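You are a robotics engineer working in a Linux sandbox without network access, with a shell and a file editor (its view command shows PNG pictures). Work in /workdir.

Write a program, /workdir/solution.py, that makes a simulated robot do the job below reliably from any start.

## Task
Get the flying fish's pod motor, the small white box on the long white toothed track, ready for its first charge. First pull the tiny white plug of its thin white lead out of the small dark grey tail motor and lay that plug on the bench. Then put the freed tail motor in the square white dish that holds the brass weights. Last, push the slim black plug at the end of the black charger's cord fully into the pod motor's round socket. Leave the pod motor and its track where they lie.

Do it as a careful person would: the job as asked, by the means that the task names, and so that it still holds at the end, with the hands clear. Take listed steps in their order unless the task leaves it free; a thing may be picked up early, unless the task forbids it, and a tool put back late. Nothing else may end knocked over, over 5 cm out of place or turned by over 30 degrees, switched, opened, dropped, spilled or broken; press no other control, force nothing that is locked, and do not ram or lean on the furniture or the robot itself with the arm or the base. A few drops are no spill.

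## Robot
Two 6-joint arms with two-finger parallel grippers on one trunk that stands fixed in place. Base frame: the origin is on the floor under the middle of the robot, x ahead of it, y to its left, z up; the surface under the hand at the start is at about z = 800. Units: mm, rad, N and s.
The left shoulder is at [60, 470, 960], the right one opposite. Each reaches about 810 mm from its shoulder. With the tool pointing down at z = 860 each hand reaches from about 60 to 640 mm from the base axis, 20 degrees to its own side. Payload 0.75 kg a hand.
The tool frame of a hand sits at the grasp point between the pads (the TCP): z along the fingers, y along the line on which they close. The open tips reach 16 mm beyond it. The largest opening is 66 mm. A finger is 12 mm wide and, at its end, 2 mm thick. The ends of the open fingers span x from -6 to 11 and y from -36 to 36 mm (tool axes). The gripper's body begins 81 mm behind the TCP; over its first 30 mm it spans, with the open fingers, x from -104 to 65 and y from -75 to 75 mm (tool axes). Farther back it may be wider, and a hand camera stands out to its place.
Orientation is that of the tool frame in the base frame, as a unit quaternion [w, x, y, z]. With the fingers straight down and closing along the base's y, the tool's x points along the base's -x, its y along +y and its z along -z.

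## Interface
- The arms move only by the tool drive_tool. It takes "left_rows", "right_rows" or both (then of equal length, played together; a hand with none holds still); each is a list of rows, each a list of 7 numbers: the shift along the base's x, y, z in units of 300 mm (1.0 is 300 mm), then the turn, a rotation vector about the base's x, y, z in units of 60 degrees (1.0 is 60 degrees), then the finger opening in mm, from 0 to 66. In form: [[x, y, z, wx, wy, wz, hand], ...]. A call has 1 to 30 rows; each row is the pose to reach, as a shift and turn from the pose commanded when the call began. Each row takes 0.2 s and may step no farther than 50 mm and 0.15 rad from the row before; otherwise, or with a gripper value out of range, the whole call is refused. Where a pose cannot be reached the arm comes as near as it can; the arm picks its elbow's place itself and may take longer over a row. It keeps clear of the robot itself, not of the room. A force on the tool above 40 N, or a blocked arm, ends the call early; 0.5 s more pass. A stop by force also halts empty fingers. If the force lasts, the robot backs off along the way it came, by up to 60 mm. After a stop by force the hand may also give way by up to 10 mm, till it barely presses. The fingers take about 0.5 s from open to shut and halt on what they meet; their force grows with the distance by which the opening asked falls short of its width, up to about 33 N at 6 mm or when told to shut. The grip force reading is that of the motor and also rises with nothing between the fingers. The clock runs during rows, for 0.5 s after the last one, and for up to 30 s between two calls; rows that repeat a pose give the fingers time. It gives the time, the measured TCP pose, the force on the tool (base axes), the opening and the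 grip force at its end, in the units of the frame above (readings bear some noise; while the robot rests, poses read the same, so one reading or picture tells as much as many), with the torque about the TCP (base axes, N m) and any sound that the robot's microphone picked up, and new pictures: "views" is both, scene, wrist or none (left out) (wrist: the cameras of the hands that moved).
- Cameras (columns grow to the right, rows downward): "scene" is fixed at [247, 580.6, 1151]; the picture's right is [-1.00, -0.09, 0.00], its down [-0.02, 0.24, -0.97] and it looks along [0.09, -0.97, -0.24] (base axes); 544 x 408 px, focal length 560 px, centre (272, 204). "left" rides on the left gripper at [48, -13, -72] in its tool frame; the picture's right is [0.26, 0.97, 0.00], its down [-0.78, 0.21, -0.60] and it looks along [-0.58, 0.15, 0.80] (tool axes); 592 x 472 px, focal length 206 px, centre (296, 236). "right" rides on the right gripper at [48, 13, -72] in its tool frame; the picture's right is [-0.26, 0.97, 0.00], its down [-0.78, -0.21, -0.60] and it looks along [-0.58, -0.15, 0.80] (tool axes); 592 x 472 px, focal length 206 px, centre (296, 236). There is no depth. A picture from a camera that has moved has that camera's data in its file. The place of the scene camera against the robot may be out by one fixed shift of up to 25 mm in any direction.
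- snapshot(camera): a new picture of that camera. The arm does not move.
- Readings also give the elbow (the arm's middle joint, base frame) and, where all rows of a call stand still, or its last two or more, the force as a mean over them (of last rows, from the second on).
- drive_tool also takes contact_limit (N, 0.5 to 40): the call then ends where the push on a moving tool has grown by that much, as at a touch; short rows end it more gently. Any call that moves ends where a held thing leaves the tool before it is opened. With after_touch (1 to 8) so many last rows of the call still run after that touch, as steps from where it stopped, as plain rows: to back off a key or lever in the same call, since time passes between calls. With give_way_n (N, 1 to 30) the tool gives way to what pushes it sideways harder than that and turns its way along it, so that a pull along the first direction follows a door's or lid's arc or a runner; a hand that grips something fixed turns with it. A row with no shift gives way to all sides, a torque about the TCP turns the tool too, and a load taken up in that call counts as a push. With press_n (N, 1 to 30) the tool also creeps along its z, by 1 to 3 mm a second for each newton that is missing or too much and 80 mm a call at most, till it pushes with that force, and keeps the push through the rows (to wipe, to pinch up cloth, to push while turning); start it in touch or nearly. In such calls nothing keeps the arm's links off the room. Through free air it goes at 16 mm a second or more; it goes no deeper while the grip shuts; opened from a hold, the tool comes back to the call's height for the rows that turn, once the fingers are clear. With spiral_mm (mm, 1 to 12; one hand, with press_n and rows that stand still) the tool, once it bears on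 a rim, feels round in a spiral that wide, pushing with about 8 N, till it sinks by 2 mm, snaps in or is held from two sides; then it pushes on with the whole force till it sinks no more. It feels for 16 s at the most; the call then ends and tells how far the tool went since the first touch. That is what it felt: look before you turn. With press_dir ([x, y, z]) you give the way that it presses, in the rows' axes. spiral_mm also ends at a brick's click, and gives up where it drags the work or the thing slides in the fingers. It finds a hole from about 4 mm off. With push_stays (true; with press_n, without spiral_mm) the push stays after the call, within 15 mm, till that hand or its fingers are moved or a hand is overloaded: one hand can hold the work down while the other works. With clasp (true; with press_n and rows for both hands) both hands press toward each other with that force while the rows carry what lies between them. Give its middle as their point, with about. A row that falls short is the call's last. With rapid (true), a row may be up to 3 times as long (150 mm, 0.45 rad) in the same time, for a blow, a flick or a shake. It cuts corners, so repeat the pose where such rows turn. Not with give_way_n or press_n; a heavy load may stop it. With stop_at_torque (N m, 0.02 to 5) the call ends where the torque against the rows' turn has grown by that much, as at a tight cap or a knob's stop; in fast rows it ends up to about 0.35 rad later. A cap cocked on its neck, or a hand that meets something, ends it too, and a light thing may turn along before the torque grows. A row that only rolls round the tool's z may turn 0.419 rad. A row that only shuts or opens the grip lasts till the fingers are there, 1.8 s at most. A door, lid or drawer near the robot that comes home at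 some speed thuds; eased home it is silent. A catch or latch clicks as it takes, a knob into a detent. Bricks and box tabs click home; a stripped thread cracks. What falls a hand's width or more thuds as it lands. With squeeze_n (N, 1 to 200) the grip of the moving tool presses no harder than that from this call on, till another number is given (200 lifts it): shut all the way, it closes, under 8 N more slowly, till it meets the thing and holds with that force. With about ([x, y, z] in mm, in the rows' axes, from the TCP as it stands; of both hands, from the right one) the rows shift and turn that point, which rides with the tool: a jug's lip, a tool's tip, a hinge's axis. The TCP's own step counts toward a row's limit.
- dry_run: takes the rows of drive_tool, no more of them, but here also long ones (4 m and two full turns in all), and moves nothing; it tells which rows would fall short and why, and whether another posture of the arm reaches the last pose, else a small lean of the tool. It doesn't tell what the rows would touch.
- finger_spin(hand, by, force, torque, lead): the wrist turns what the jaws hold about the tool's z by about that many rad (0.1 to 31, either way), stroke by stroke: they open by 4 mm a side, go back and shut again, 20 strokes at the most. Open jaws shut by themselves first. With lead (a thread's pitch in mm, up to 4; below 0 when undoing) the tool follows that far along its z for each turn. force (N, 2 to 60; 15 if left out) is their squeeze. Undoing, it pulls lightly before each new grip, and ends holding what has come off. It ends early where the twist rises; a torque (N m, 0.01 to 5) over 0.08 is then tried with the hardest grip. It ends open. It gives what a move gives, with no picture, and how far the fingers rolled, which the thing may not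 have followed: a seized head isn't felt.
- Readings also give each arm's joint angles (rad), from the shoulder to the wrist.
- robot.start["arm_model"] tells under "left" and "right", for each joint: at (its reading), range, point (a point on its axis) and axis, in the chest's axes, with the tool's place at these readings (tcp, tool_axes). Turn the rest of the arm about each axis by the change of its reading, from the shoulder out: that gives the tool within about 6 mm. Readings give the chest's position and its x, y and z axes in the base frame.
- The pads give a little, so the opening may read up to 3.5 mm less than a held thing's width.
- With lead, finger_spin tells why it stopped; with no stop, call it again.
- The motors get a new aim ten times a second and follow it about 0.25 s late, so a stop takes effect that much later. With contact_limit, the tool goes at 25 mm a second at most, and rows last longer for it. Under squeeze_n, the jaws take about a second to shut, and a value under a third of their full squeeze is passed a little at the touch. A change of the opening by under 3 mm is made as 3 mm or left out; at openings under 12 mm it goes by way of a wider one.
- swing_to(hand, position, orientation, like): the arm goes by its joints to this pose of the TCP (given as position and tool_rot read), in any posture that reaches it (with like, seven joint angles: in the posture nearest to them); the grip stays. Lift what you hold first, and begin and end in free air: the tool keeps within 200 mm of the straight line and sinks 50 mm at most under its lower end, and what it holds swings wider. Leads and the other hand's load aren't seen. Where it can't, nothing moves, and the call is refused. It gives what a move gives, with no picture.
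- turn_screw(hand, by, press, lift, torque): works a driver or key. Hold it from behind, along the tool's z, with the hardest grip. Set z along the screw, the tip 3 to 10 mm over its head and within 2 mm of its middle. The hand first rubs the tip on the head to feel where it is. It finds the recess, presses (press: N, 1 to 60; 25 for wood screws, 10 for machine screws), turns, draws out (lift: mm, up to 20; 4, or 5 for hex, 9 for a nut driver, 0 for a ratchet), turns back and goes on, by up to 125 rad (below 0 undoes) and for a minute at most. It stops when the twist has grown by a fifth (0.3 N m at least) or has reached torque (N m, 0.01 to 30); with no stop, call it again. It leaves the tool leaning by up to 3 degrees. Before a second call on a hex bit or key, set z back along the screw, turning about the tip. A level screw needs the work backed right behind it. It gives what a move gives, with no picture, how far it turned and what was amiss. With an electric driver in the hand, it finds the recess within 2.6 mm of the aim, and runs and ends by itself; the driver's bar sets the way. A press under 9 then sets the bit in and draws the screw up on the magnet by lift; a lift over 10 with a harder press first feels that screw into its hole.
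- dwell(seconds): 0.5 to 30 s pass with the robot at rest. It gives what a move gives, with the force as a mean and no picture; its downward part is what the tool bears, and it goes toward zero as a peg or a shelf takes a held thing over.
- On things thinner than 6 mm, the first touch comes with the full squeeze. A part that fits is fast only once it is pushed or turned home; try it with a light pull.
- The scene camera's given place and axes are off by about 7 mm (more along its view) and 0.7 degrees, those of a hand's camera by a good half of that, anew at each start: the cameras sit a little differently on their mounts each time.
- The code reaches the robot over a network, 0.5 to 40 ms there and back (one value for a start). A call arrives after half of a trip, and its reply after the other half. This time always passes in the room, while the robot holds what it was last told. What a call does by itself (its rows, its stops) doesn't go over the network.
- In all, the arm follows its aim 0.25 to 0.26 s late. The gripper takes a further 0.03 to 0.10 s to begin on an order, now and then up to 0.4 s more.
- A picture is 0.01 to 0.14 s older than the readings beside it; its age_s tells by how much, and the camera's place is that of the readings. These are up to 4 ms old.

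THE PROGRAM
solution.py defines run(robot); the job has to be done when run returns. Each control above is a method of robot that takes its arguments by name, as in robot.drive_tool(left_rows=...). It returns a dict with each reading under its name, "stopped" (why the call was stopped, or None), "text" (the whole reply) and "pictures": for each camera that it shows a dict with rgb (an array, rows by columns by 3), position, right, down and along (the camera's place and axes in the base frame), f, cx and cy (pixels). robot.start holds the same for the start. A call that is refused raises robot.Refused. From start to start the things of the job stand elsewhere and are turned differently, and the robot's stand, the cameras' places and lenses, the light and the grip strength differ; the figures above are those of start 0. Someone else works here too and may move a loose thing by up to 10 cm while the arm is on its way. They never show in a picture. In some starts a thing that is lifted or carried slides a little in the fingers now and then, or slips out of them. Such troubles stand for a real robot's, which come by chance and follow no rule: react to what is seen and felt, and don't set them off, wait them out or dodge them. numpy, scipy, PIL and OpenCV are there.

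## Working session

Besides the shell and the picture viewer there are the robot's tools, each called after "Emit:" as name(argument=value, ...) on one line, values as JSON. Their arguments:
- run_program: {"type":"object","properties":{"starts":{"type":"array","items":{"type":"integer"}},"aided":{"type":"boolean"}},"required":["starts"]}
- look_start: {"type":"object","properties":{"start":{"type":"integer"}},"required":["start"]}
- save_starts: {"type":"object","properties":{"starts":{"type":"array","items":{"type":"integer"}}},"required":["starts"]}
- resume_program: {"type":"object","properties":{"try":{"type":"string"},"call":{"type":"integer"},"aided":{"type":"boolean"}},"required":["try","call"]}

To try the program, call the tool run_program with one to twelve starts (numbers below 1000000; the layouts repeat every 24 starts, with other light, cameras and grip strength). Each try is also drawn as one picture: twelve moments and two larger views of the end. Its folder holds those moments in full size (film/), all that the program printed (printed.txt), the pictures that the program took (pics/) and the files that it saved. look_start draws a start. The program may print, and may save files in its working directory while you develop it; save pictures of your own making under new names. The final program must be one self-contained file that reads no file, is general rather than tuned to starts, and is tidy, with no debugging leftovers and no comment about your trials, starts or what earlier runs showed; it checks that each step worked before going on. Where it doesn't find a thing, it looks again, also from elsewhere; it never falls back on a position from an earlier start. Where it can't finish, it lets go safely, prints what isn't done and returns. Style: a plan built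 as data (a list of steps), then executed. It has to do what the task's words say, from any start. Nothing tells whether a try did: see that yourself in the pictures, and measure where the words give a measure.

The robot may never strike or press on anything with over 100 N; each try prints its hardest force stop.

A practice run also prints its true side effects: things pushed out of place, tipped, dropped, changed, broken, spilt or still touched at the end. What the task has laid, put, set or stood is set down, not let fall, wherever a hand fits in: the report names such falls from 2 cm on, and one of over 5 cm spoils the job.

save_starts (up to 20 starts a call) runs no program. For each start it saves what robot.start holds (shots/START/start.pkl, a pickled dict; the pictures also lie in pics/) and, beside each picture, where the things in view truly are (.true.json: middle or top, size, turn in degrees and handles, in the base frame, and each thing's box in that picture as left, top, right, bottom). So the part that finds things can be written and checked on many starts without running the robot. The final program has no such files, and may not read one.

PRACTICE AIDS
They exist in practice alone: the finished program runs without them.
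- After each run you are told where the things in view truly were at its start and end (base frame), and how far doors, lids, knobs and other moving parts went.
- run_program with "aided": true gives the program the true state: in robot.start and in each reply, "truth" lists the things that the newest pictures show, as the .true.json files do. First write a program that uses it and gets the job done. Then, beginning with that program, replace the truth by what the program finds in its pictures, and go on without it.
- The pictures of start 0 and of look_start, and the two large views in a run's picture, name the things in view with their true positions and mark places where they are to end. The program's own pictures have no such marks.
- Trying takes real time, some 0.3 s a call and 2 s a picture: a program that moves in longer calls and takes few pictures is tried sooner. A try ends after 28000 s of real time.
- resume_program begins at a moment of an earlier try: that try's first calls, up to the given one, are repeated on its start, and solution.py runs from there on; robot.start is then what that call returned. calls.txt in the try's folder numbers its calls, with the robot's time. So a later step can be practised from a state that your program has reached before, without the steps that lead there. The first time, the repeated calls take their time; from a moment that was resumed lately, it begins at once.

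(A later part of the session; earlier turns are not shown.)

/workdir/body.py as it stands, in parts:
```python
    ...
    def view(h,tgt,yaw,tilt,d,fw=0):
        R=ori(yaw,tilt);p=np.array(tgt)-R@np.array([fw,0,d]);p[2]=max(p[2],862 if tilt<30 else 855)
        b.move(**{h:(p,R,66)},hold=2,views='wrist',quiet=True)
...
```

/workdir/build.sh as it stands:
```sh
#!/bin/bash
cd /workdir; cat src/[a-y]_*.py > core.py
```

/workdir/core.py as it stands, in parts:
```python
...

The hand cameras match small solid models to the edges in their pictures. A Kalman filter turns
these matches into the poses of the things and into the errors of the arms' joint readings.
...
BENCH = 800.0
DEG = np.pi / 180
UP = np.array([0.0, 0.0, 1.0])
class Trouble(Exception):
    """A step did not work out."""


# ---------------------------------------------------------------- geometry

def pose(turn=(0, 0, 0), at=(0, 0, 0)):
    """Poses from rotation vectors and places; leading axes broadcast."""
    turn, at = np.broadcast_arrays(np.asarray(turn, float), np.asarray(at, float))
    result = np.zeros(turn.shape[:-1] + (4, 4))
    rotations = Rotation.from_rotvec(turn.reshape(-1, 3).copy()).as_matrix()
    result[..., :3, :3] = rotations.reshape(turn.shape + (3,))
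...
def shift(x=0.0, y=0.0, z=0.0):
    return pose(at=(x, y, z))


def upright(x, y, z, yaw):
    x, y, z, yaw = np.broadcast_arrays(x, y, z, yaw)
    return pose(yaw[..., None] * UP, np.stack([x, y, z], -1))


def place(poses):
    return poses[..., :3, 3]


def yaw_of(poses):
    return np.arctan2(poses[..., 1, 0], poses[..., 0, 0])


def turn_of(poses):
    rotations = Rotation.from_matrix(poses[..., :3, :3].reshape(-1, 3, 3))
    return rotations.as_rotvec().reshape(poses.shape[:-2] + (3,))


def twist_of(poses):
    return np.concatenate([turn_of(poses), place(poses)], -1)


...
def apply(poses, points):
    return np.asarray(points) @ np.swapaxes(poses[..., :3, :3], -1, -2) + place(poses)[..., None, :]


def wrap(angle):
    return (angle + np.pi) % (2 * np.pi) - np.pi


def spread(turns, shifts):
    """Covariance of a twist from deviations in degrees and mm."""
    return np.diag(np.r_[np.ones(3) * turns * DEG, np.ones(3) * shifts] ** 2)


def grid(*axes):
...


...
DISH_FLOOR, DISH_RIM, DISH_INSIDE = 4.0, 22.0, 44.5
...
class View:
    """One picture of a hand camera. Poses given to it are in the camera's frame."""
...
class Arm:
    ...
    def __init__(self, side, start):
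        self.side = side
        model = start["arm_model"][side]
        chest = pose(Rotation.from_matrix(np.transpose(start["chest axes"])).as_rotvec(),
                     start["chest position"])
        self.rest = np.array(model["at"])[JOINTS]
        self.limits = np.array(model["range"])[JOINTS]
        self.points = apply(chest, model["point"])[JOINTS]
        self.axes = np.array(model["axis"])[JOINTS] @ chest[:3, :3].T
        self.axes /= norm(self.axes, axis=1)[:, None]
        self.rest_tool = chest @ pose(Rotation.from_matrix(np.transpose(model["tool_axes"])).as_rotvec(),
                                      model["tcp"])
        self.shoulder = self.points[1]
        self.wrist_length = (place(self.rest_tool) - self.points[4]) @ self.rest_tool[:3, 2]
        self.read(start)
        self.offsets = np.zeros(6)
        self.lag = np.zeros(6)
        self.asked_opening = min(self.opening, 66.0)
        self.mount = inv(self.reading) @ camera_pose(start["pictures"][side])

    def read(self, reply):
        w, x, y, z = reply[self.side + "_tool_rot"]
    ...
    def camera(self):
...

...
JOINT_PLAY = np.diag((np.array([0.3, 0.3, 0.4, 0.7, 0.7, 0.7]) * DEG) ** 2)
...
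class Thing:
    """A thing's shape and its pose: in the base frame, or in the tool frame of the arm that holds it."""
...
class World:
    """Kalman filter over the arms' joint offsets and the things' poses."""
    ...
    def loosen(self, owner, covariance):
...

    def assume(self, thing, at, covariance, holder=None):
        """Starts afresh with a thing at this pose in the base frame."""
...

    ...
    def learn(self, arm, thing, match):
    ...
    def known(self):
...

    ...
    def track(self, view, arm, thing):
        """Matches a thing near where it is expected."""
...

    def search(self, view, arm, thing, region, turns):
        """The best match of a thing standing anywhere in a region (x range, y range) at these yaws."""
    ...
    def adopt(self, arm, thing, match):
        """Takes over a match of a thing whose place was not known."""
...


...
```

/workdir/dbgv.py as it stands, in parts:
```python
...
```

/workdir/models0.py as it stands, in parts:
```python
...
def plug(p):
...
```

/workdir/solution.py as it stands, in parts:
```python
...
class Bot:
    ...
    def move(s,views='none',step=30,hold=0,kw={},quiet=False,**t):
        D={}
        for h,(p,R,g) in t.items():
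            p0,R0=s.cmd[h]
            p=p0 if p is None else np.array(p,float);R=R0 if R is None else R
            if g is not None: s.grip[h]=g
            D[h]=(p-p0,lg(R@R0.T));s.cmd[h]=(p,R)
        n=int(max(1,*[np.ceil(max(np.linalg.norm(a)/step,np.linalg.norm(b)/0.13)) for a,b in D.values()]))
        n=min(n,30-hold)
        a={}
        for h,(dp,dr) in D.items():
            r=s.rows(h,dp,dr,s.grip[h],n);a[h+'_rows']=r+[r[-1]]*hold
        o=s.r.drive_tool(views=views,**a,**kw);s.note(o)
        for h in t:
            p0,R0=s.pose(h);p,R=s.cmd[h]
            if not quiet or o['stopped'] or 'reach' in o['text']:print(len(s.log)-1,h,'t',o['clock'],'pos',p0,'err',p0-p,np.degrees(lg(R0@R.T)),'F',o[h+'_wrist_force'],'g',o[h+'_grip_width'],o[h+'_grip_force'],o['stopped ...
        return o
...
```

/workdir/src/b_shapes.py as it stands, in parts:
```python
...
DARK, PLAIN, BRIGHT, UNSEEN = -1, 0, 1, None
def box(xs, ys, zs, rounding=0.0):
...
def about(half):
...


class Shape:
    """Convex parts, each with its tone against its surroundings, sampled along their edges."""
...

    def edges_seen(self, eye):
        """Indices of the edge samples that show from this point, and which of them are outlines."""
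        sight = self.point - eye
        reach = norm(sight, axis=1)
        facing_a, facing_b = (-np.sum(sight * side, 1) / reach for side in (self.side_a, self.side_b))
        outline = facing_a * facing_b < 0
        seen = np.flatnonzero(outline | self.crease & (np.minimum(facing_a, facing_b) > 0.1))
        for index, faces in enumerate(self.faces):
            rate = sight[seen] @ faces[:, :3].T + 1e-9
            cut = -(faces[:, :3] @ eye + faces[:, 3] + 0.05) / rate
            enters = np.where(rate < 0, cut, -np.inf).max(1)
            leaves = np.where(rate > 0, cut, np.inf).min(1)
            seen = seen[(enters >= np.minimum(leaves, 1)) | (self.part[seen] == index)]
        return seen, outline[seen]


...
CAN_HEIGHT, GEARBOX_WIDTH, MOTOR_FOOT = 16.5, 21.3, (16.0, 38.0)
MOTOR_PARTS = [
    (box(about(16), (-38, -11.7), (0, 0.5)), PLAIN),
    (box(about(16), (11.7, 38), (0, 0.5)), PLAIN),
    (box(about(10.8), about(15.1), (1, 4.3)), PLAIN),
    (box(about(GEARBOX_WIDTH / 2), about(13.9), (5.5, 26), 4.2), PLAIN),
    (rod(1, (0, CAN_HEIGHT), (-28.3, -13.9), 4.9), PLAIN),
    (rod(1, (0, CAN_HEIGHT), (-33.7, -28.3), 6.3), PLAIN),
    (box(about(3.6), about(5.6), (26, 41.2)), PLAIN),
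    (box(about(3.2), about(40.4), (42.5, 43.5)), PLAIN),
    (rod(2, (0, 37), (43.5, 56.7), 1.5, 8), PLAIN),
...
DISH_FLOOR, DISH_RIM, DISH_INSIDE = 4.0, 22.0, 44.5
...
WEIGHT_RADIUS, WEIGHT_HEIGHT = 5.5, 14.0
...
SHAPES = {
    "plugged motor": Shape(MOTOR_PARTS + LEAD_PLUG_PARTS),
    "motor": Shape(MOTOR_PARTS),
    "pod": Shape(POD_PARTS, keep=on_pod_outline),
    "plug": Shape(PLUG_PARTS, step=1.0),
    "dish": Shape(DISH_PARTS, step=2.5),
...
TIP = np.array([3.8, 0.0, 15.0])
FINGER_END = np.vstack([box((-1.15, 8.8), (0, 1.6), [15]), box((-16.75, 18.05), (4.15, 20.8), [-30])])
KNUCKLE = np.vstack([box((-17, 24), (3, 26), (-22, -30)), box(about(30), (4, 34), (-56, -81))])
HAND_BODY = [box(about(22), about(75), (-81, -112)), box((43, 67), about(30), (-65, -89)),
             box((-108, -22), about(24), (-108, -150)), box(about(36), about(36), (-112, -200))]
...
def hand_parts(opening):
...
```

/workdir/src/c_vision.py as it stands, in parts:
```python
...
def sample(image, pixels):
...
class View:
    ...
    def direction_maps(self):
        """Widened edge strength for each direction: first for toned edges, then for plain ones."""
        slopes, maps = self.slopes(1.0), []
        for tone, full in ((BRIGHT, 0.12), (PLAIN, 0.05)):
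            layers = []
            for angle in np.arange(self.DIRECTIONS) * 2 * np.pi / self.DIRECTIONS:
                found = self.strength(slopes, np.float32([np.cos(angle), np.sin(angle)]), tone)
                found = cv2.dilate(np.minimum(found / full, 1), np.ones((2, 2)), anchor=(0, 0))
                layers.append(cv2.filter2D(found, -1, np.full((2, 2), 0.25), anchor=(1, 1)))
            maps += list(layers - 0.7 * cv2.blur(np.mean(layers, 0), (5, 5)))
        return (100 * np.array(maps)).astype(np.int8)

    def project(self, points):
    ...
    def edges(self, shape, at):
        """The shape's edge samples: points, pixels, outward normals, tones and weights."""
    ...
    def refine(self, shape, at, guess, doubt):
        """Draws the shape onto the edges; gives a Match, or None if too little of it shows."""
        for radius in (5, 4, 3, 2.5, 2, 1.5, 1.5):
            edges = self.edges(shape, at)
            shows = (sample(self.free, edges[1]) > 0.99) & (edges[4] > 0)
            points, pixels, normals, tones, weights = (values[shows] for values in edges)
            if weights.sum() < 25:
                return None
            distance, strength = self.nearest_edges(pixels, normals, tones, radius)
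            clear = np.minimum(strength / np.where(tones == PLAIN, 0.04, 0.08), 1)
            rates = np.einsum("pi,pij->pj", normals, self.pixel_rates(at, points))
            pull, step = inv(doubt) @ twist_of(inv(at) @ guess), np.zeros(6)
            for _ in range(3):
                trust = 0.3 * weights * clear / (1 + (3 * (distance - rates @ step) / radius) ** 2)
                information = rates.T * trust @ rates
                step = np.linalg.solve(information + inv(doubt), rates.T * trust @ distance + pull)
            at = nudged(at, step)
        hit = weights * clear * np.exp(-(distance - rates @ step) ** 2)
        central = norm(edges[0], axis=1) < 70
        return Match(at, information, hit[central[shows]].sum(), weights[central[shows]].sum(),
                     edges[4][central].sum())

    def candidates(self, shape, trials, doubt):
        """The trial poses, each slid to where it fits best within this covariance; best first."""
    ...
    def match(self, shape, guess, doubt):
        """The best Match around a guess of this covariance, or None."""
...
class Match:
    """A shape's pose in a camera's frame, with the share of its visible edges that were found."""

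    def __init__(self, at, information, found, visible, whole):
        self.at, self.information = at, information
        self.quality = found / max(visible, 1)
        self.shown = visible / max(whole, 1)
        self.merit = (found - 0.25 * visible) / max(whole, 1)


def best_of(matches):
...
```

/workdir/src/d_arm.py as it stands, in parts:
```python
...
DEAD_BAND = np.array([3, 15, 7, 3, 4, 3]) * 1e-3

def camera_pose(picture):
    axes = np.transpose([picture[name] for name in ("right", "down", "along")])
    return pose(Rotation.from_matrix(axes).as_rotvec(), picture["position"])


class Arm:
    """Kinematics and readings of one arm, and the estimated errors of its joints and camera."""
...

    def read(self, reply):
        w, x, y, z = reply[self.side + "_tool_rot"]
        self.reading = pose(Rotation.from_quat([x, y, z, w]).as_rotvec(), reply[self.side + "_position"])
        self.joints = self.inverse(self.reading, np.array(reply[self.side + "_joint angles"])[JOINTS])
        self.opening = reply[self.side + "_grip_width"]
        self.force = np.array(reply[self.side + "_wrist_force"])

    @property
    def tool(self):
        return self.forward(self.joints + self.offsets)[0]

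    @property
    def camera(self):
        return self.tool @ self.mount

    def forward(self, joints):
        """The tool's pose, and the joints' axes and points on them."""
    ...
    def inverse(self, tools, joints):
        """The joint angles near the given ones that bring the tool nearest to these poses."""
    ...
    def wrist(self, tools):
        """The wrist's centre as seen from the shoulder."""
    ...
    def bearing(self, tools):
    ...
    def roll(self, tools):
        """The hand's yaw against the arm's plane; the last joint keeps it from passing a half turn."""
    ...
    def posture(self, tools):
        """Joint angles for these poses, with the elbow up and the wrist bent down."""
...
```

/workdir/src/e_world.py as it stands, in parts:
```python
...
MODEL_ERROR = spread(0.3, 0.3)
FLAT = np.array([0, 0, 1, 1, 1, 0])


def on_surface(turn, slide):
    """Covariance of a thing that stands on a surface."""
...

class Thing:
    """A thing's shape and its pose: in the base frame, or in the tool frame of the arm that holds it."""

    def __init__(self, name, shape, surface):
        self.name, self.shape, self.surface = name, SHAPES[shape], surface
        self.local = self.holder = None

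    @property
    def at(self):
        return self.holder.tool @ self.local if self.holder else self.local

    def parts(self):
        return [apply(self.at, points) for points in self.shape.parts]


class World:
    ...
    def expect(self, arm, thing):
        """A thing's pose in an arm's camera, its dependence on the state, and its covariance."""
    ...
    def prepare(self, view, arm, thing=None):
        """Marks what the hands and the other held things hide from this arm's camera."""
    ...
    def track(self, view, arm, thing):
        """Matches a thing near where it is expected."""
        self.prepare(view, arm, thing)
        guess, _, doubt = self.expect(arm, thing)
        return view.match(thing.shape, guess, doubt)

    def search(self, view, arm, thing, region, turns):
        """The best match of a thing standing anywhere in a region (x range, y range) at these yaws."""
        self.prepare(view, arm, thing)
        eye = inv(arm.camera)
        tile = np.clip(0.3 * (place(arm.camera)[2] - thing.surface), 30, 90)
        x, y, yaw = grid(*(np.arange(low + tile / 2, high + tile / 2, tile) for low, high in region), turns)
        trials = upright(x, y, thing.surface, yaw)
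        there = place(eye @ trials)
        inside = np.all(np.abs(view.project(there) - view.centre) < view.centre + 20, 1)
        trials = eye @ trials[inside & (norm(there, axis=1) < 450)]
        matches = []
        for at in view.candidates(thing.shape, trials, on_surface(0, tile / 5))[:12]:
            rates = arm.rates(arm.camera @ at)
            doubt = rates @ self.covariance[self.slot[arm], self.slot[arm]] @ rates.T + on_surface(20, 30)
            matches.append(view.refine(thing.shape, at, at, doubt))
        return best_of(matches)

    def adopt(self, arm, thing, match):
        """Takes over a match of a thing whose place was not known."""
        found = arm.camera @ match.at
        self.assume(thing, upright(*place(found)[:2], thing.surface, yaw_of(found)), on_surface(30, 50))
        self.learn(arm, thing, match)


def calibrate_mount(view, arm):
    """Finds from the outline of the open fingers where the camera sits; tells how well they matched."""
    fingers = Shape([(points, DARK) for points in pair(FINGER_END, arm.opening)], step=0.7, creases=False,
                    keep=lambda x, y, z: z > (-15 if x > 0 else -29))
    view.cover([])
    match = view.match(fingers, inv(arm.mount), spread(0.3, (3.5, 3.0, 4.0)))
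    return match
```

```bash
cd /workdir && python3 - <<'E'
s=open('src/c_vision.py').read()
s=s.replace('''        return (100 * np.array(maps)).astype(np.int8)
''','''        maps = 100 * np.array(maps)
        maps[self.DIRECTIONS:, self.white_areas()] = 0
        return maps.astype(np.int8)

    def white_areas(self):
        """Broad bright patches and their borders, whose many edges would pass for any plain shape."""
        bright = cv2.medianBlur(self.grey.astype(np.uint8), 7) > 1.7 * np.median(self.grey[:160])
        return cv2.dilate(bright.astype(np.uint8), np.ones((7, 7))) > 0
''')
s=s.replace('''        return Match(at, information, hit[central[shows]].sum(), weights[central[shows]].sum(),
                     edges[4][central].sum())
''','''        off = twist_of(inv(guess) @ at)
        return Match(at, information, hit[central[shows]].sum(), weights[central[shows]].sum(),
                     edges[4][central].sum(), off @ inv(doubt) @ off)

    def share_shown(self, shape, at):
        points, pixels, _, _, weights = self.edges(shape, at)
        weights = weights * (norm(points, axis=1) < 70)
        return weights @ sample(self.free, pixels) / max(weights.sum(), 1)
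''')
s=s.replace("def __init__(self, at, information, found, visible, whole):\n        self.at, self.information = at, information\n","def __init__(self, at, information, found, visible, whole, surprise):\n        self.at, self.information, self.surprise = at, information, surprise\n")
s=s.replace("self.merit = (found - 0.25 * visible) / max(whole, 1)","self.merit = (self.quality - 0.25) * np.sqrt(self.shown) - 0.003 * surprise")
open('src/c_vision.py','w').write(s)

s=open('src/d_arm.py').read()
s=s.replace('''def camera_pose(picture):''','''def aim(tip, heading, lean):
    """Tool poses with the fingertips at tip, the camera facing heading and the fingers slanting that way."""
    slant = pose(-np.asarray(lean)[..., None] * np.array([0, 1, 0])) @ pose((np.pi, 0, 0))
    return upright(*np.moveaxis(np.asarray(tip, float), -1, 0), heading) @ slant @ shift(*-TIP)


def tip_of(tools):
    return apply(tools, [TIP])[..., 0, :]


def camera_pose(picture):''')
s+='''    def path(self, goal, step):
        """Tool poses on a straight way to the goal, turning the way that the last joint allows."""
        start = self.tool
        spin = self.roll(goal) - self.roll(start) + wrap(self.bearing(goal) - self.bearing(start))
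        rest = turn_of(pose(-spin * UP) @ goal @ inv(start))
        way = tip_of(goal) - tip_of(start)
        count = int(np.ceil(max(norm(way) / step, (abs(spin) + norm(rest)) / 0.09, 1)))
        share = np.arange(1, count + 1)[:, None] / count
        turned = pose(share * spin * UP) @ pose(share * rest) @ pose(turn_of(start))
        return pose(at=tip_of(start) + share * way) @ turned @ shift(*-TIP)

    def rows(self, tools):
        """Rows through these poses that also take up each joint's dead band when it reverses."""
        before = self.forward(self.joints + self.lag)[0]
        joints, commands = self.joints, []
        for tool in tools:
            goal = self.inverse(tool, joints + self.offsets) - self.offsets
            self.lag = np.clip(self.lag + 12 * (goal - joints), -DEAD_BAND, DEAD_BAND)
            joints = goal
            commands.append(joints + self.lag)
        self.command = commands[-1]
        commands = self.forward(np.array(commands))[0]
        return np.c_[(place(commands) - place(before)) / 300, turn_of(commands @ inv(before)) / (60 * DEG),
                     [self.asked_opening] * len(commands)].tolist()

'''
open('src/d_arm.py','w').write(s)

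s=open('src/e_world.py').read()
s=s.replace("FLAT = np.array([0, 0, 1, 1, 1, 0])\n","")
a=s.index("class Thing");b=s.index("    @property\n    def at")
s=s[:a]+'''class Thing:
    """A thing's shape and its pose: in the base frame, or in the tool frame of the arm that holds it."""

    def __init__(self, name, shape, least_quality):
        self.name, self.shape, self.least_quality = name, SHAPES[shape], least_quality
        self.surface = BENCH
        self.local = self.holder = None

    def accepts(self, match):
        return bool(match) and match.quality > self.least_quality and match.shown > 0.3 and match.surprise < 45

'''+s[b:]
s=s.replace('''        guess, _, doubt = self.expect(arm, thing)
        return view.match(thing.shape, guess, doubt)
''','''        guess, _, doubt = self.expect(arm, thing)
        return view.match(thing.shape, guess, doubt)

    def in_sight(self, view, arm, thing):
        """Whether enough of a thing should show, from near and steep enough, for a safe match."""
        self.prepare(view, arm, thing)
        sight = place(arm.camera) - place(thing.at)
        return (norm(sight) < min(420, 2 * sight[2])
                and view.share_shown(thing.shape, inv(arm.camera) @ thing.at) > 0.6)
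''')
a=s.index("        matches = []\n");b=s.index("    def adopt")
s=s[:a]+'''        best = best_of(self.settle(view, arm, thing, at)
                       for at in view.candidates(thing.shape, trials, on_surface(0, tile / 5))[:12])
        return best and best_of([best, self.settle(view, arm, thing, thing.shape.reversed(best.at))])

    def settle(self, view, arm, thing, at):
        """Matches a thing from a rough pose, knowing only what it stands on."""
        rates = arm.rates(arm.camera @ at)
        doubt = rates @ self.covariance[self.slot[arm], self.slot[arm]] @ rates.T + on_surface(20, 30)
        found = arm.camera @ at
        standing = inv(arm.camera) @ upright(*place(found)[:2], thing.surface, yaw_of(found))
        return view.refine(thing.shape, at, standing, doubt)

'''+s[b:]
a=s.index("    match = view.match(fingers")
s=s[:a]+'''    return view.match(fingers, inv(arm.mount), spread(0.3, (3.0, 3.0, 4.0)))

'''
s=s.replace('def calibrate_mount(view, arm):\n    """Finds from the outline of the open fingers where the camera sits; tells how well they matched."""','def match_fingers(view, arm):\n    """Matches the outline of the open fingers, which shows where the camera really sits."""')
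open('src/e_world.py','w').write(s)
s=open('src/b_shapes.py').read()
s=s.replace('''    def edges_seen(self''','''    def reversed(self, at):
        """The pose turned end for end about the middle of the first part."""
        middle = self.parts[0].mean(0)
        return at @ shift(*middle) @ pose(np.pi * UP) @ shift(*-middle)

    def edges_seen(self''')
s=s.replace('''    (box(about(16), (-38, -11.7), (0, 0.5)), PLAIN),
    (box(about(16), (11.7, 38), (0, 0.5)), PLAIN),
    (box(about(10.8), about(15.1), (1, 4.3)), PLAIN),
    (box(about(GEARBOX_WIDTH / 2), about(13.9), (5.5, 26), 4.2), PLAIN),
''','''    (box(about(GEARBOX_WIDTH / 2), about(13.9), (5.5, 26), 4.2), PLAIN),
    (box(about(10.8), about(15.1), (1, 4.3)), PLAIN),
    (box(about(16), (-38, -11.7), (0, 0.5)), PLAIN),
    (box(about(16), (11.7, 38), (0, 0.5)), PLAIN),
''')
s=s.replace("KNUCKLE = np.vstack([box((-17, 24), (3, 26), (-22, -30)), box(about(30), (4, 34), (-56, -81))])","KNUCKLE = np.vstack([box((-17, 23), (4, 24), (-27, -30)), box(about(30), (4, 34), (-56, -81))])")
open('src/b_shapes.py','w').write(s)
E
cat > src/f_plan.py <<'E'

# ---------------------------------------------------------------- choosing grips and places

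def edge_points(parts, step):
    return Shape([(points, PLAIN) for points in parts], step).point


def block(at, xs, ys, top):
    """An obstacle: an upright prism over a rectangle in the frame at."""
    return inv(at @ shift(np.mean(xs), np.mean(ys))), np.array([np.ptp(xs) / 2, np.ptp(ys) / 2, top])


def clearance(poses, points, obstacles):
    """For each pose, the least distance of these points of it from the obstacles."""
    least = np.full(poses.shape[:-2], 100.0)
    for frame, size in obstacles:
        there = apply(frame @ poses, points)
        there[..., :2] = np.abs(there[..., :2])
        least = np.minimum(least, norm(np.maximum(there - size, 0), axis=-1).min(-1))
    return least


def ease(arm, tools, opening, obstacles, room=12.0):
    """How well an arm takes these poses: 1 is with comfort, 0 is at one of its limits."""
    result = np.minimum((595 - norm(arm.wrist(tools), axis=-1)) / 30, 1)
    near = result > 0
    if near.any():
        tools = tools[near]
        joints = arm.posture(tools) - arm.offsets
        to_limit = np.minimum(joints - arm.limits[:, 0], arm.limits[:, 1] - joints).min(-1)
        body_height = apply(tools, np.vstack(HAND_BODY))[..., 2].min(-1) - BENCH
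        free = clearance(tools, edge_points(hand_parts(opening), 25), obstacles)
        result[near] = np.min([result[near], (to_limit - 0.05) / 0.2, (joints[:, 4] - 0.15) / 0.25,
                               (body_height - 30) / 15, free / room - 0.1], 0)
    return result


def motor_grip(side, lean):
    """The tool in the motor's frame, across the gearbox; side 1 is from the end with the lead."""
    return aim((0, 0, 16.5), side * np.pi / 2, lean)


MOTOR_OPENING = 46
HOLDING_GRIP = motor_grip(-1, 32 * DEG)
LEAD_PLUG_GRIP = aim((0, -40.3, 12), np.pi / 2, 32 * DEG)
PULL_LENGTH = 35.0
POD_GRIP = aim((-0.3, 7, 25), -np.pi / 2, 33 * DEG)
PLUG_GRIP = aim((0, 1.0, 2.9), np.pi / 2, 32 * DEG)


def best_carry(arms, start, goals, worth, obstacles, room=12.0):
    """The best way to carry the motor to one of the goals: (score, arm, grip, goal)."""
    options = []
    for arm, side, lean in itertools.product(arms, (1, -1), (24, 30, 36)):
        grip = motor_grip(side, lean * DEG)
        first = ease(arm, (start @ grip)[None], MOTOR_OPENING, obstacles)[0]
        if first > 0:
            score = np.minimum(first, ease(arm, goals @ grip, GEARBOX_WIDTH + 6, obstacles, room))
            turn = np.abs(arm.roll(goals @ grip) - arm.roll(start @ grip))
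            score = np.where(turn < 2.2, np.minimum(score, worth), -1)
            index = np.argmax(score - 0.03 * turn)
            options.append((score[index] - 0.03 * turn[index] - 0.002 * lean, arm, grip, goals[index]))
    return max(options, key=lambda option: option[0], default=(-1, None, None, None))


def spots_around(start, obstacles):
    """Free places on the bench for the motor around its present one, and how free each is."""
    x, y, yaw = grid(np.arange(-135, 136, 15), np.arange(-135, 136, 15), np.arange(-60, 61, 15) * DEG)
    spots = upright(x + place(start)[0], y + place(start)[1], BENCH, yaw + yaw_of(start))
    free = clearance(spots, edge_points([box(about(16), (-85, 42), (0, 1))], 12), obstacles) / 20 - 0.1
    return spots[free > 0.3], np.minimum(free[free > 0.3], 1)


def room_in_dish(spots, weights):
    """The motor's least distance from the walls and the weights; all is in the dish's frame."""
    corners = apply(spots, box(about(MOTOR_FOOT[0]), about(MOTOR_FOOT[1]), [0]))[..., :2]
    beyond = np.abs(corners) - (DISH_INSIDE - 8)
    room = (8 - norm(np.maximum(beyond, 0), axis=-1)).min(-1)
    for weight in weights:
        beyond = np.abs(apply(inv(spots), [[*weight, 0]])[:, 0, :2]) - MOTOR_FOOT
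        room = np.minimum(room, norm(np.maximum(beyond, 0), axis=-1) - WEIGHT_RADIUS)
    return room


def berths(weights):
    """The roomiest pose for the motor along each wall, both ways round, with the room it leaves."""
    poses, rooms = [], []
    across, along = grid(np.arange(15, 27, 0.5), np.arange(-3, 3.1, 1))
    for wall in range(4):
        spots = pose(wall * np.pi / 2 * UP) @ upright(across, along, DISH_FLOOR, 0)
        room = room_in_dish(spots, weights)
        index = np.argmax(room - 0.02 * np.abs(along))
        poses += [spots[index], spots[index] @ pose(np.pi * UP)]
        rooms += [room[index]] * 2
    return np.array(poses), np.array(rooms)

E
./build.sh; cat > t4.py <<'E'
from dbgv import *
def obstacles(pod,dish,plug,weights):
    o=[block(pod,(-16,25),about(28),45),block(pod,about(11),about(175),8),block(plug,about(5),about(21),9)]
    o+=[block(dish@pose(k*np.pi/2*UP),(46,50),about(50),22) for k in range(4)]
    return o+[block(dish@shift(*w),about(5),about(5),18) for w in weights]
for s in range(24):
    o=pickle.load(open(f'shots/{s}/start.pkl','rb'));tr={}
    for c in('left','right','scene'):
        for e in json.load(open(f'shots/{s}/pics/000_{c}.true.json'))['things']: tr[e['name']]=e
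    L,R=arms=[Arm(h,o) for h in('left','right')];t0=time.time()
    P=lambda n,y=None:upright(*tr[n]['centre'][:2],800,(tr[n]['yaw'] if y is None else y)*DEG)
    pod,dish,motor=P('toothed track',0),P('parts dish'),P('tail motor',0);plug=pod@shift(20,-236)
    ob=obstacles(pod,dish,plug,[])
    spots,free=spots_around(motor,ob)
    w=np.min([free,ease(L,spots@HOLDING_GRIP,46,ob),ease(R,spots@LEAD_PLUG_GRIP,30,ob)],0)
    k=w>.2;spots,w=spots[k],w[k]-0.001*norm(place(spots[k])-place(motor),axis=1)
    sc,arm,g,st=best_carry(arms,motor,spots,w,ob)
    res=[]
    for ws in([(8,-22),(0,20),(20,0)],[(-22,8),(0,20),(20,0)]):
        b,r=berths(ws);k=r>2.5
        c=best_carry(arms,st,dish@b[k],np.ones(k.sum()),obstacles(pod,dish,plug,ws),3);res.append('%5.2f %s'%(c[0],c[1].side[0] if c[1] else '-'))
    print(s,'pod',place(pod)[:2],'dish',place(dish)[:2],round(yaw_of(dish)/DEG),'stage %.2f'%sc,arm.side[0],place(st)[:2],round(yaw_of(st)/DEG),'|',res,r.max().round(1),'hold %.2f ins %.2f pick %.2f'%(ease(L,(pod@POD_GRIP)[None],56,ob[2:])[0],ease(R,(pod@shift(-6.7,-36.5,24.2)@PLUG_GRIP)[None],9,ob[3:])[0],ease(R,(plug@PLUG_GRIP)[None],30,ob[:2])[0]),'%.1fs'%(time.time()-t0))
E
python3 t4.py
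```

```text
0 pod [350. -25.] dish [459. -18.] 95 stage 0.40 r [ 415. -115.] 45 | [' 0.92 r', ' 0.92 r'] 3.3 hold 1.00 ins 1.00 pick 1.00 0.5s
1 pod [350.  25.] dish [458.  76.] -76 stage 0.91 r [475. -50.] 15 | ['-0.11 l', ' 0.87 l'] 3.3 hold 1.00 ins 1.00 pick 1.00 0.4s
2 pod [400.  25.] dish [540. 112.] -74 stage 0.85 r [465. -65.] 15 | ['-1.18 r', ' 0.72 l'] 3.3 hold 1.00 ins 1.00 pick 1.00 0.3s
3 pod [350. -25.] dish [494.  79.] 80 stage 0.87 r [475. -55.] 15 | ['-1.17 r', ' 0.73 l'] 3.3 hold 1.00 ins 1.00 pick 1.00 0.5s
4 pod [350.  25.] dish [460. 104.] 52 stage 0.91 r [475. -50.] 15 | ['-1.12 l', ' 0.69 l'] 3.3 hold 1.00 ins 1.00 pick 1.00 0.4s
5 pod [350. -25.] dish [595.  81.] -2 stage 0.87 r [475. -55.] 15 | [' 0.51 l', '-1.17 r'] 3.3 hold 1.00 ins 1.00 pick 1.00 0.5s
6 pod [350. -25.] dish [488.  77.] 174 stage 0.87 r [475. -55.] 15 | [' 0.73 l', '-1.17 r'] 3.3 hold 1.00 ins 1.00 pick 1.00 0.5s
7 pod [350. -25.] dish [457.  12.] 38 stage 0.81 r [ 430. -100.] 45 | [' 0.24 r', ' 0.89 r'] 3.3 hold 1.00 ins 1.00 pick 1.00 0.5s
8 pod [350. -25.] dish [498.  44.] -172 stage 0.81 r [ 430. -100.] 45 | ['-0.92 r', ' 0.66 l'] 3.3 hold 1.00 ins 1.00 pick 1.00 0.5s
9 pod [350. -25.] dish [475.  63.] 164 stage 0.87 r [460. -55.] 15 | [' 0.92 l', '-1.12 l'] 3.3 hold 1.00 ins 1.00 pick 1.00 0.5s
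10 pod [350. -25.] dish [477.  54.] -163 stage 0.85 r [460. -70.] 15 | [' 0.71 l', '-0.89 l'] 3.3 hold 1.00 ins 1.00 pick 1.00 0.4s
11 pod [350. -25.] dish [555.  72.] -1 stage 0.87 r [475. -55.] 15 | [' 0.73 l', '-1.17 r'] 3.3 hold 1.00 ins 1.00 pick 1.00 0.5s
12 pod [350. -25.] dish [478.  60.] -127 stage 0.85 r [460. -70.] 15 | ['-1.13 l', ' 0.67 l'] 3.3 hold 1.00 ins 1.00 pick 1.00 0.5s
13 pod [350. -25.] dish [458.   1.] -41 stage 0.81 r [ 430. -100.] 45 | ['-0.01 r', ' 0.69 l'] 3.3 hold 0.60 ins 1.00 pick 1.00 0.5s
14 pod [350. -25.] dish [487.  11.] -146 stage 0.81 r [ 430. -100.] 45 | ['-1.13 r', ' 0.90 r'] 3.3 hold 1.00 ins 1.00 pick 1.00 0.5s
15 pod [350. -25.] dish [458.  60.] -108 stage 0.85 r [460. -70.] 15 | ['-1.12 l', ' 0.91 r'] 3.3 hold 1.00 ins 1.00 pick 1.00 0.5s
16 pod [350.  25.] dish [494. 114.] -139 stage 0.91 r [475. -50.] 15 | [' 0.86 l', ' 0.78 l'] 3.3 hold 1.00 ins 1.00 pick 1.00 0.4s
17 pod [350. -25.] dish [501.  26.] -70 stage 0.80 r [ 430. -100.] 45 | [' 0.66 l', ' 0.08 r'] 3.3 hold 1.00 ins 1.00 pick 1.00 0.5s
18 pod [350.  25.] dish [447. 119.] -176 stage 0.91 r [475. -50.] 15 | [' 0.85 l', ' 0.21 l'] 3.3 hold 1.00 ins 1.00 pick 1.00 0.5s
19 pod [350. -25.] dish [488.  30.] -53 stage 0.80 r [ 430. -100.] 45 | [' 0.90 r', '-0.87 r'] 3.3 hold 1.00 ins 1.00 pick 1.00 0.5s
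20 pod [350.  25.] dish [492. 117.] 108 stage 0.91 r [475. -50.] 15 | ['-1.18 r', ' 0.86 l'] 3.3 hold 1.00 ins 1.00 pick 1.00 0.5s
21 pod [350. -25.] dish [484.  80.] 92 stage 0.87 r [475. -55.] 15 | ['-1.17 r', ' 0.73 l'] 3.3 hold 1.00 ins 1.00 pick 1.00 0.5s
22 pod [350. -25.] dish [457. -13.] -177 stage 0.40 r [ 415. -115.] 45 | [' 0.91 r', ' 0.92 r'] 3.3 hold 1.00 ins 1.00 pick 1.00 0.5s
23 pod [350. -25.] dish [471.   7.] -173 stage 0.69 r [ 430. -100.] 45 | [' 0.63 r', ' 0.66 l'] 3.3 hold 1.00 ins 1.00 pick 1.00 0.5s
```

```bash
cd /workdir && cat > src/g_worker.py <<'E'

# ---------------------------------------------------------------- moving and looking

TRAVEL_HEIGHT = BENCH + 95
WORK_AREA = ((230, 680), (-420, 260))
ALL_YAWS = np.arange(0, 360, 8) * DEG


def lookout(x, y):
    """A pose from which the camera overlooks the bench around (x, y)."""
    return aim((x - 25, y, BENCH + 185), np.pi, -15 * DEG)


class Worker:
    """Moves the arms and keeps the world up to date."""

    def __init__(self, robot):
        self.robot = robot
        self.left, self.right = self.arms = [Arm(side, robot.start) for side in ("left", "right")]
        self.pod = Thing("pod motor", "pod", 0.6)
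        self.dish = Thing("dish", "dish", 0.55)
        self.motor = Thing("tail motor", "plugged motor", 0.46)
        self.plug = Thing("charger plug", "plug", 0.55)
        self.world = World(self.arms, [self.pod, self.dish, self.motor, self.plug])
        self.weights = []

    def take_in(self, reply):
        for arm in self.arms:
            before = arm.joints
            arm.read(reply)
            self.world.loosen(arm, JOINT_PLAY * min(1, norm(arm.joints - before) / 0.5))
            arm.lag = np.clip(arm.command - arm.joints, -DEAD_BAND, DEAD_BAND)
            arm.command = arm.joints + arm.lag
        return reply

    def drive(self, paths, **options):
        """Plays tool paths, {arm: poses}, together; gives the last reply."""
        length = max(map(len, paths.values()))
        for first in range(0, length, 28):
            indices = [*range(first, min(first + 28, length))]
            indices.append(indices[-1])
            rows = {arm.side + "_rows": arm.rows(path[np.minimum(indices, len(path) - 1)])
                    for arm, path in paths.items()}
            reply = self.take_in(self.robot.drive_tool(views="none", **rows, **options))
            if reply["stopped"] and not options:
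                raise Trouble(f"a move was stopped: {reply['stopped']}")
        return reply

    def move(self, arm, goal, step=30.0, within=4.0):
        """Goes straight to a pose and trims the place until the readings are within this distance."""
        for _ in range(4):
            self.drive({arm: arm.path(goal, step)})
            if norm(tip_of(goal) - tip_of(arm.tool)) < within:
                return
            step = min(step, 5.0)

    def travel(self, arm, goal, height=TRAVEL_HEIGHT):
        """Goes to a pose by way of a safe height for the fingertips."""
        for pose_ in (arm.tool, goal):
            rise = height - tip_of(pose_)[2]
            if rise > 3:
                self.drive({arm: arm.path(shift(z=rise) @ pose_, 25)})
        self.move(arm, goal, 25)

    def set_fingers(self, arm, opening):
        arm.asked_opening = float(np.clip(opening, 0, 66))
        rows = [[0.0] * 6 + [arm.asked_opening]] * 4
        self.take_in(self.robot.drive_tool(views="none", **{arm.side + "_rows": rows}))

    def park(self, arm):
        self.travel(arm, lookout(320, 0.6 * arm.shoulder[1]))

    def look(self, arm, *wanted):
        """Takes a picture and learns from the things in it; gives the wanted ones that it missed."""
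        self.view = View(self.take_in(self.robot.snapshot(camera=arm.side))["pictures"][arm.side])
        if not arm.calibrated:
            fingers = match_fingers(self.view, arm)
            if fingers and fingers.quality > 0.8:
                arm.mount, arm.calibrated = inv(fingers.at), True
        missed = list(wanted)
        for thing in sorted(self.world.known(), key=lambda thing: thing not in wanted):
            self.world.loosen(thing, on_surface(0.3, 0.3) * (1 if thing.holder else np.diag([0, 0, 1, 1, 1, 0])))
            if thing in wanted or self.world.in_sight(self.view, arm, thing):
                match = self.world.track(self.view, arm, thing)
                if thing.accepts(match) and (thing in wanted or match.surprise < 20):
                    self.world.learn(arm, thing, match)
                    missed = [other for other in missed if other is not thing]
        return missed

    def discover(self, arm, thing, area=WORK_AREA):
        """Searches the arm's last picture for a thing that is not where it was expected."""
        match = self.world.search(self.view, arm, thing, area, ALL_YAWS)
        found = thing.accepts(match) and match.quality > thing.least_quality + 0.06 and match.shown > 0.7
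        if found:
            self.world.adopt(arm, thing, match)
        return found

    def servo(self, arm, things, goal, within, step=6.0, tries=5):
        """Looks and moves until the fingertips are at goal(), a pose worked out from these things."""
        for attempt in range(tries + 1):
            missed = self.look(arm, *things)
            if missed:
                raise Lost(missed[0])
            miss = inv(arm.tool) @ goal()
            if norm(tip_of(miss) - TIP) < within and norm(turn_of(miss)) < 2.5 * DEG:
                return
            if attempt < tries:
                self.move(arm, goal(), step, 0.7 * within)
        if norm(tip_of(miss) - TIP) > 2 * within:
            raise Trouble(f"the {arm.side} hand does not get to its place")

    def obstacles(self, *left_out):
        blocks = {self.pod: [((-16, 25), about(28), 45), (about(11), about(175), 8)],
                  self.motor: [(about(16), about(42), 57)],
                  self.plug: [(about(5), about(21), 9)],
                  self.dish: [*[(side, about(50), DISH_RIM) for side in ((46, 50), (-50, -46))],
                              *[(about(50), side, DISH_RIM) for side in ((46, 50), (-50, -46))],
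                              *[((x - 5, x + 5), (y - 5, y + 5), 18) for x, y in self.weights]]}
        return [block(thing.at, *size) for thing in self.world.known() if thing not in left_out
                for size in blocks[thing]]

    def reach(self, arm, thing, grip, opening, within=1.5, back=(0, 0, -45)):
        """Brings the open fingers around a thing, to a tool pose given in its frame."""
        arm.asked_opening = opening
        self.travel(arm, thing.at @ grip @ shift(*back))
        self.servo(arm, [thing], lambda: thing.at @ grip @ shift(*back), 5.0, 12.0)
        self.move(arm, thing.at @ grip @ shift(*np.multiply(back, 0.1)), 8.0)
        self.servo(arm, [thing], lambda: thing.at @ grip, within, 3.0)

    def pinch(self, arm, least, most, what):
        self.set_fingers(arm, 0)
        if not least <= arm.opening <= most:
            raise Trouble(f"the {arm.side} fingers shut to {arm.opening} mm on the {what}")

    def take_along(self, arm, thing):
        """Notes that a thing now rides in the fingers, which have centred and squared it."""
        local = inv(arm.tool) @ thing.at
        across = local[:3, 0] * np.sign(local[1, 0])
        local = pose(np.cross(across, (0, 1, 0)), TIP) @ shift(*-TIP) @ local
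        local[1, 3] -= apply(local, [thing.shape.parts[0].mean(0)])[0, 1]
        self.world.assume(thing, arm.tool @ local, spread(1.5, 1.0), arm)

    def back_off(self, arm, opening, way=(0, 0, -45)):
        self.set_fingers(arm, opening)
        self.move(arm, arm.tool @ shift(*way), 8.0, 10.0)

E
python3 - <<'E'
s=open('/workdir/src/a_geometry.py').read()
s=s.replace('''    """A step did not work out."""
''','''    """A step did not work out."""


class Lost(Trouble):
    """A thing is not where it was expected."""

    def __init__(self, thing):
        super().__init__(f"the {thing.name} is not where it was expected")
        self.thing = thing
''')
open('/workdir/src/a_geometry.py','w').write(s)
s=open('/workdir/src/d_arm.py').read()
s=s.replace("        self.lag = np.zeros(6)\n","        self.command, self.lag = self.joints, np.zeros(6)\n")
s=s.replace('''camera_pose(start["pictures"][side])
''','''camera_pose(start["pictures"][side])
        self.calibrated = False
''')
open('/workdir/src/d_arm.py','w').write(s)
E
cat > src/h_steps.py <<'E'

# ---------------------------------------------------------------- the steps of the job

LOOKOUTS = [((470, 70), (490, -170)), ((350, 50), (360, -230)), ((540, 130), (450, -300)),
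            ((400, -40), (300, -330))]


class Job(Worker):
    def survey(self):
        """Looks over the bench with both hands until every thing is found."""
        for spots in LOOKOUTS:
            if len(self.world.known()) == len(self.world.things):
                return
            for arm in self.arms:
                arm.asked_opening = 66.0
            self.drive({arm: arm.path(lookout(*spot), 30) for arm, spot in zip(self.arms, spots)})
            for arm in self.arms:
                self.look(arm)
                for thing in self.world.things:
                    if thing.local is None:
                        self.discover(arm, thing)
        raise Trouble("not all things were found")

    def carry_motor(self, arm, grip, goal):
        motor = self.motor
        self.reach(arm, motor, grip, MOTOR_OPENING)
        self.pinch(arm, GEARBOX_WIDTH - 5, GEARBOX_WIDTH + 3, "tail motor")
        self.take_along(arm, motor)
        tool_for = lambda height: shift(z=height) @ goal() @ inv(motor.local)
        self.travel(arm, tool_for(15), BENCH + 35)
        self.servo(arm, [motor], lambda: tool_for(15), 4.0)
        self.move(arm, tool_for(-2), 3.0, 10)
        self.world.assume(motor, upright(*place(motor.at)[:2], BENCH, yaw_of(motor.at)), on_surface(3, 2))
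        self.back_off(arm, MOTOR_OPENING)
        if self.look(arm, motor):
            raise Lost(motor)

    def stage(self):
        obstacles = self.obstacles(self.motor)
        spots, free = spots_around(self.motor.at, obstacles)
        worth = np.min([free, ease(self.left, spots @ HOLDING_GRIP, MOTOR_OPENING, obstacles),
                        ease(self.right, spots @ LEAD_PLUG_GRIP, 30, obstacles)], 0)
        worth -= 0.001 * norm(place(spots) - place(self.motor.at), axis=1)
        score, arm, grip, goal = best_carry(self.arms, self.motor.at, spots, worth, obstacles)
        print("stage", score, place(goal), yaw_of(goal) / DEG)
        self.park(self.left)
        self.carry_motor(arm, grip, lambda: goal)

    def unplug(self):
        left, right, motor = self.left, self.right, self.motor
        self.move(right, motor.at @ shift(y=-70, z=60) @ LEAD_PLUG_GRIP)
        self.reach(left, motor, HOLDING_GRIP, MOTOR_OPENING)
        self.pinch(left, GEARBOX_WIDTH - 5, GEARBOX_WIDTH + 3, "tail motor")
        self.world.loosen(motor, on_surface(2, 1.5))
        self.reach(right, motor, LEAD_PLUG_GRIP, 30, 1.2)
        self.pinch(right, 2.5, 8.5, "lead's plug")
        self.look(left, motor)
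        self.move(right, motor.at @ shift(y=-PULL_LENGTH) @ inv(motor.at) @ right.tool, 3.0)
        motor.shape = SHAPES["motor"]
        self.look(left, motor)
        self.look(right, motor)
        self.move(right, shift(z=BENCH + 3.5 - tip_of(right.tool)[2]) @ right.tool, 3.0, 2.0)
        self.back_off(right, 22)
        self.look(right, motor)
        self.back_off(left, MOTOR_OPENING)
        self.look(left, motor)

E
cat > dbg.py <<'E'


# ================= DEBUG =================
import pickle,time,traceback
np.set_printoptions(precision=1,suppress=True,linewidth=220)
LOG=[];STATE=dict(n=0,items=[],line='',t0=time.time())
def _overlay(view,items):
    o=cv2.resize(view.rgb[:340,96:496,::-1],None,fx=2,fy=2,interpolation=cv2.INTER_CUBIC);o=(255*(np.clip(o,0,255)/255)**.75).astype('u1');off=np.array([96,0]);s=2
    for shape,at,ok in items:
        _,px,n,t,wt=view.edges(shape,at)
        for p,ww in list(zip((px-off)*s+.5,wt))[::2]:
            if ww>0 and abs(p).max()<5000: cv2.circle(o,(int(p[0]*8),int(p[1]*8)),4,(0,255,0) if ok else (0,0,255),-1,cv2.LINE_AA,3)
    return o
class Rec:
    def __init__(s,r): s.r=r;s.start=r.start;s.Refused=r.Refused;s.keep('start',{},r.start)
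    def keep(s,name,kw,o):
        e={k:v for k,v in o.items() if k!='pictures'};e['pictures']={c:{k:(cv2.imencode('.png',v)[1] if k=='rgb' else v) for k,v in p.items()} for c,p in o.get('pictures',{}).items()};LOG.append((name,kw,e))
    def __getattr__(s,name):
        def f(**kw):
            o=getattr(s.r,name)(**kw);s.keep(name,kw,o)
            if o.get('stopped') or 'reach' in o['text'] or o.get('sound') or 'heard' in o['text']: print('   !',len(LOG)-1,o.get('stopped'),[l for l in o['text'].split('\n') if not l.startswith(('left','right','chest','clock'))])
            return o
        return f
VERBOSE=True
def _wrap(cls,name):
    def deco(f):
        old=getattr(cls,name);setattr(cls,name,lambda *a,**k:f(old,*a,**k))
    return deco
@_wrap(Worker,'drive')
def _(old,s,paths,**k):
    o=old(s,paths,**k)
    for a,p in paths.items():
        if VERBOSE: print('%3d mv %s n%d t%.0f'%(len(LOG)-1,a.side[0],len(p),o['clock']),tip_of(a.tool),'err',tip_of(a.tool)-tip_of(p[-1]),turn_of(a.tool@inv(p[-1]))/DEG,'F',a.force.round(),'w',a.opening)
    return o
@_wrap(Worker,'set_fingers')
def _(old,s,a,w):
    old(s,a,w);print('%3d fingers %s %.0f ->'%(len(LOG)-1,a.side[0],w),a.opening,LOG[-1][2][a.side+'_grip_force'],tip_of(a.tool),'F',a.force.round())
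@_wrap(World,'track')
def _(old,s,v,a,t):
    g,_,d=s.expect(a,t);m=old(s,v,a,t);LOG[-1][2].setdefault('tracks',[]).append(dict(name=t.name,side=a.side,shape=[k for k in SHAPES if SHAPES[k] is t.shape][0],guess=g,doubt=d,free=np.packbits(v.free>0),at=m and m.at,q=m and m.quality,ok=t.accepts(m),held=t.holder and t.holder.side,cam=a.camera,tool=a.tool))
    if m:
        e=twist_of(inv(g)@m.at);STATE['line']+=' | %s d%.0f q%.2f s%.2f e%.1f/%.1f m%.0f%s'%(t.name[:4],norm(place(g)),m.quality,m.shown,norm(e[3:]),norm(e[:3])/DEG,m.surprise,'' if t.accepts(m) else ' X');STATE['items'].append((t.shape,m.at,t.accepts(m)))
    else: STATE['line']+=' | %s none'%t.name[:4]
    return m
@_wrap(World,'search')
def _(old,s,v,a,t,*r):
    m=old(s,v,a,t,*r);print('    search',t.name,m and ('q%.2f s%.2f m%.0f'%(m.quality,m.shown,m.surprise),place(a.camera@m.at),round(yaw_of(a.camera@m.at)/DEG)));return m
@_wrap(Worker,'look')
def _(old,s,a,*w,**k):
    STATE.update(items=[],line='');r=old(s,a,*w,**k);n=len(LOG)-1;print('%3d look %s'%(n,a.side[0])+STATE['line'])
    o=_overlay(s.view,STATE['items']);cv2.putText(o,'%d %s'%(n,a.side[0]),(4,24),0,.8,(0,255,255),2);cv2.imwrite('o%03d.jpg'%n,o);return r
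def finish(job):
    for t in job.world.known(): print('est',t.name,place(t.at),round(yaw_of(t.at)/DEG,1))
    print('offsets',[a.offsets/DEG for a in job.arms],'calls',len(LOG),'real',round(time.time()-STATE['t0']))
    pickle.dump(LOG,open('log.pkl','wb'))
E
cat > exp.py <<'E'
def run(robot):
    job=Job(Rec(robot))
    try:
        job.survey();job.stage();job.unplug()
    except Exception: traceback.print_exc(file=__import__('sys').stdout)
    finish(job)
E
cat > mk.sh <<'E'
#!/bin/bash
cd /workdir; ./build.sh; cat core.py dbg.py ${1:-exp.py} > solution.py; python3 -c "import solution"
E
chmod +x mk.sh; ./mk.sh
```

```text
(no output)
```

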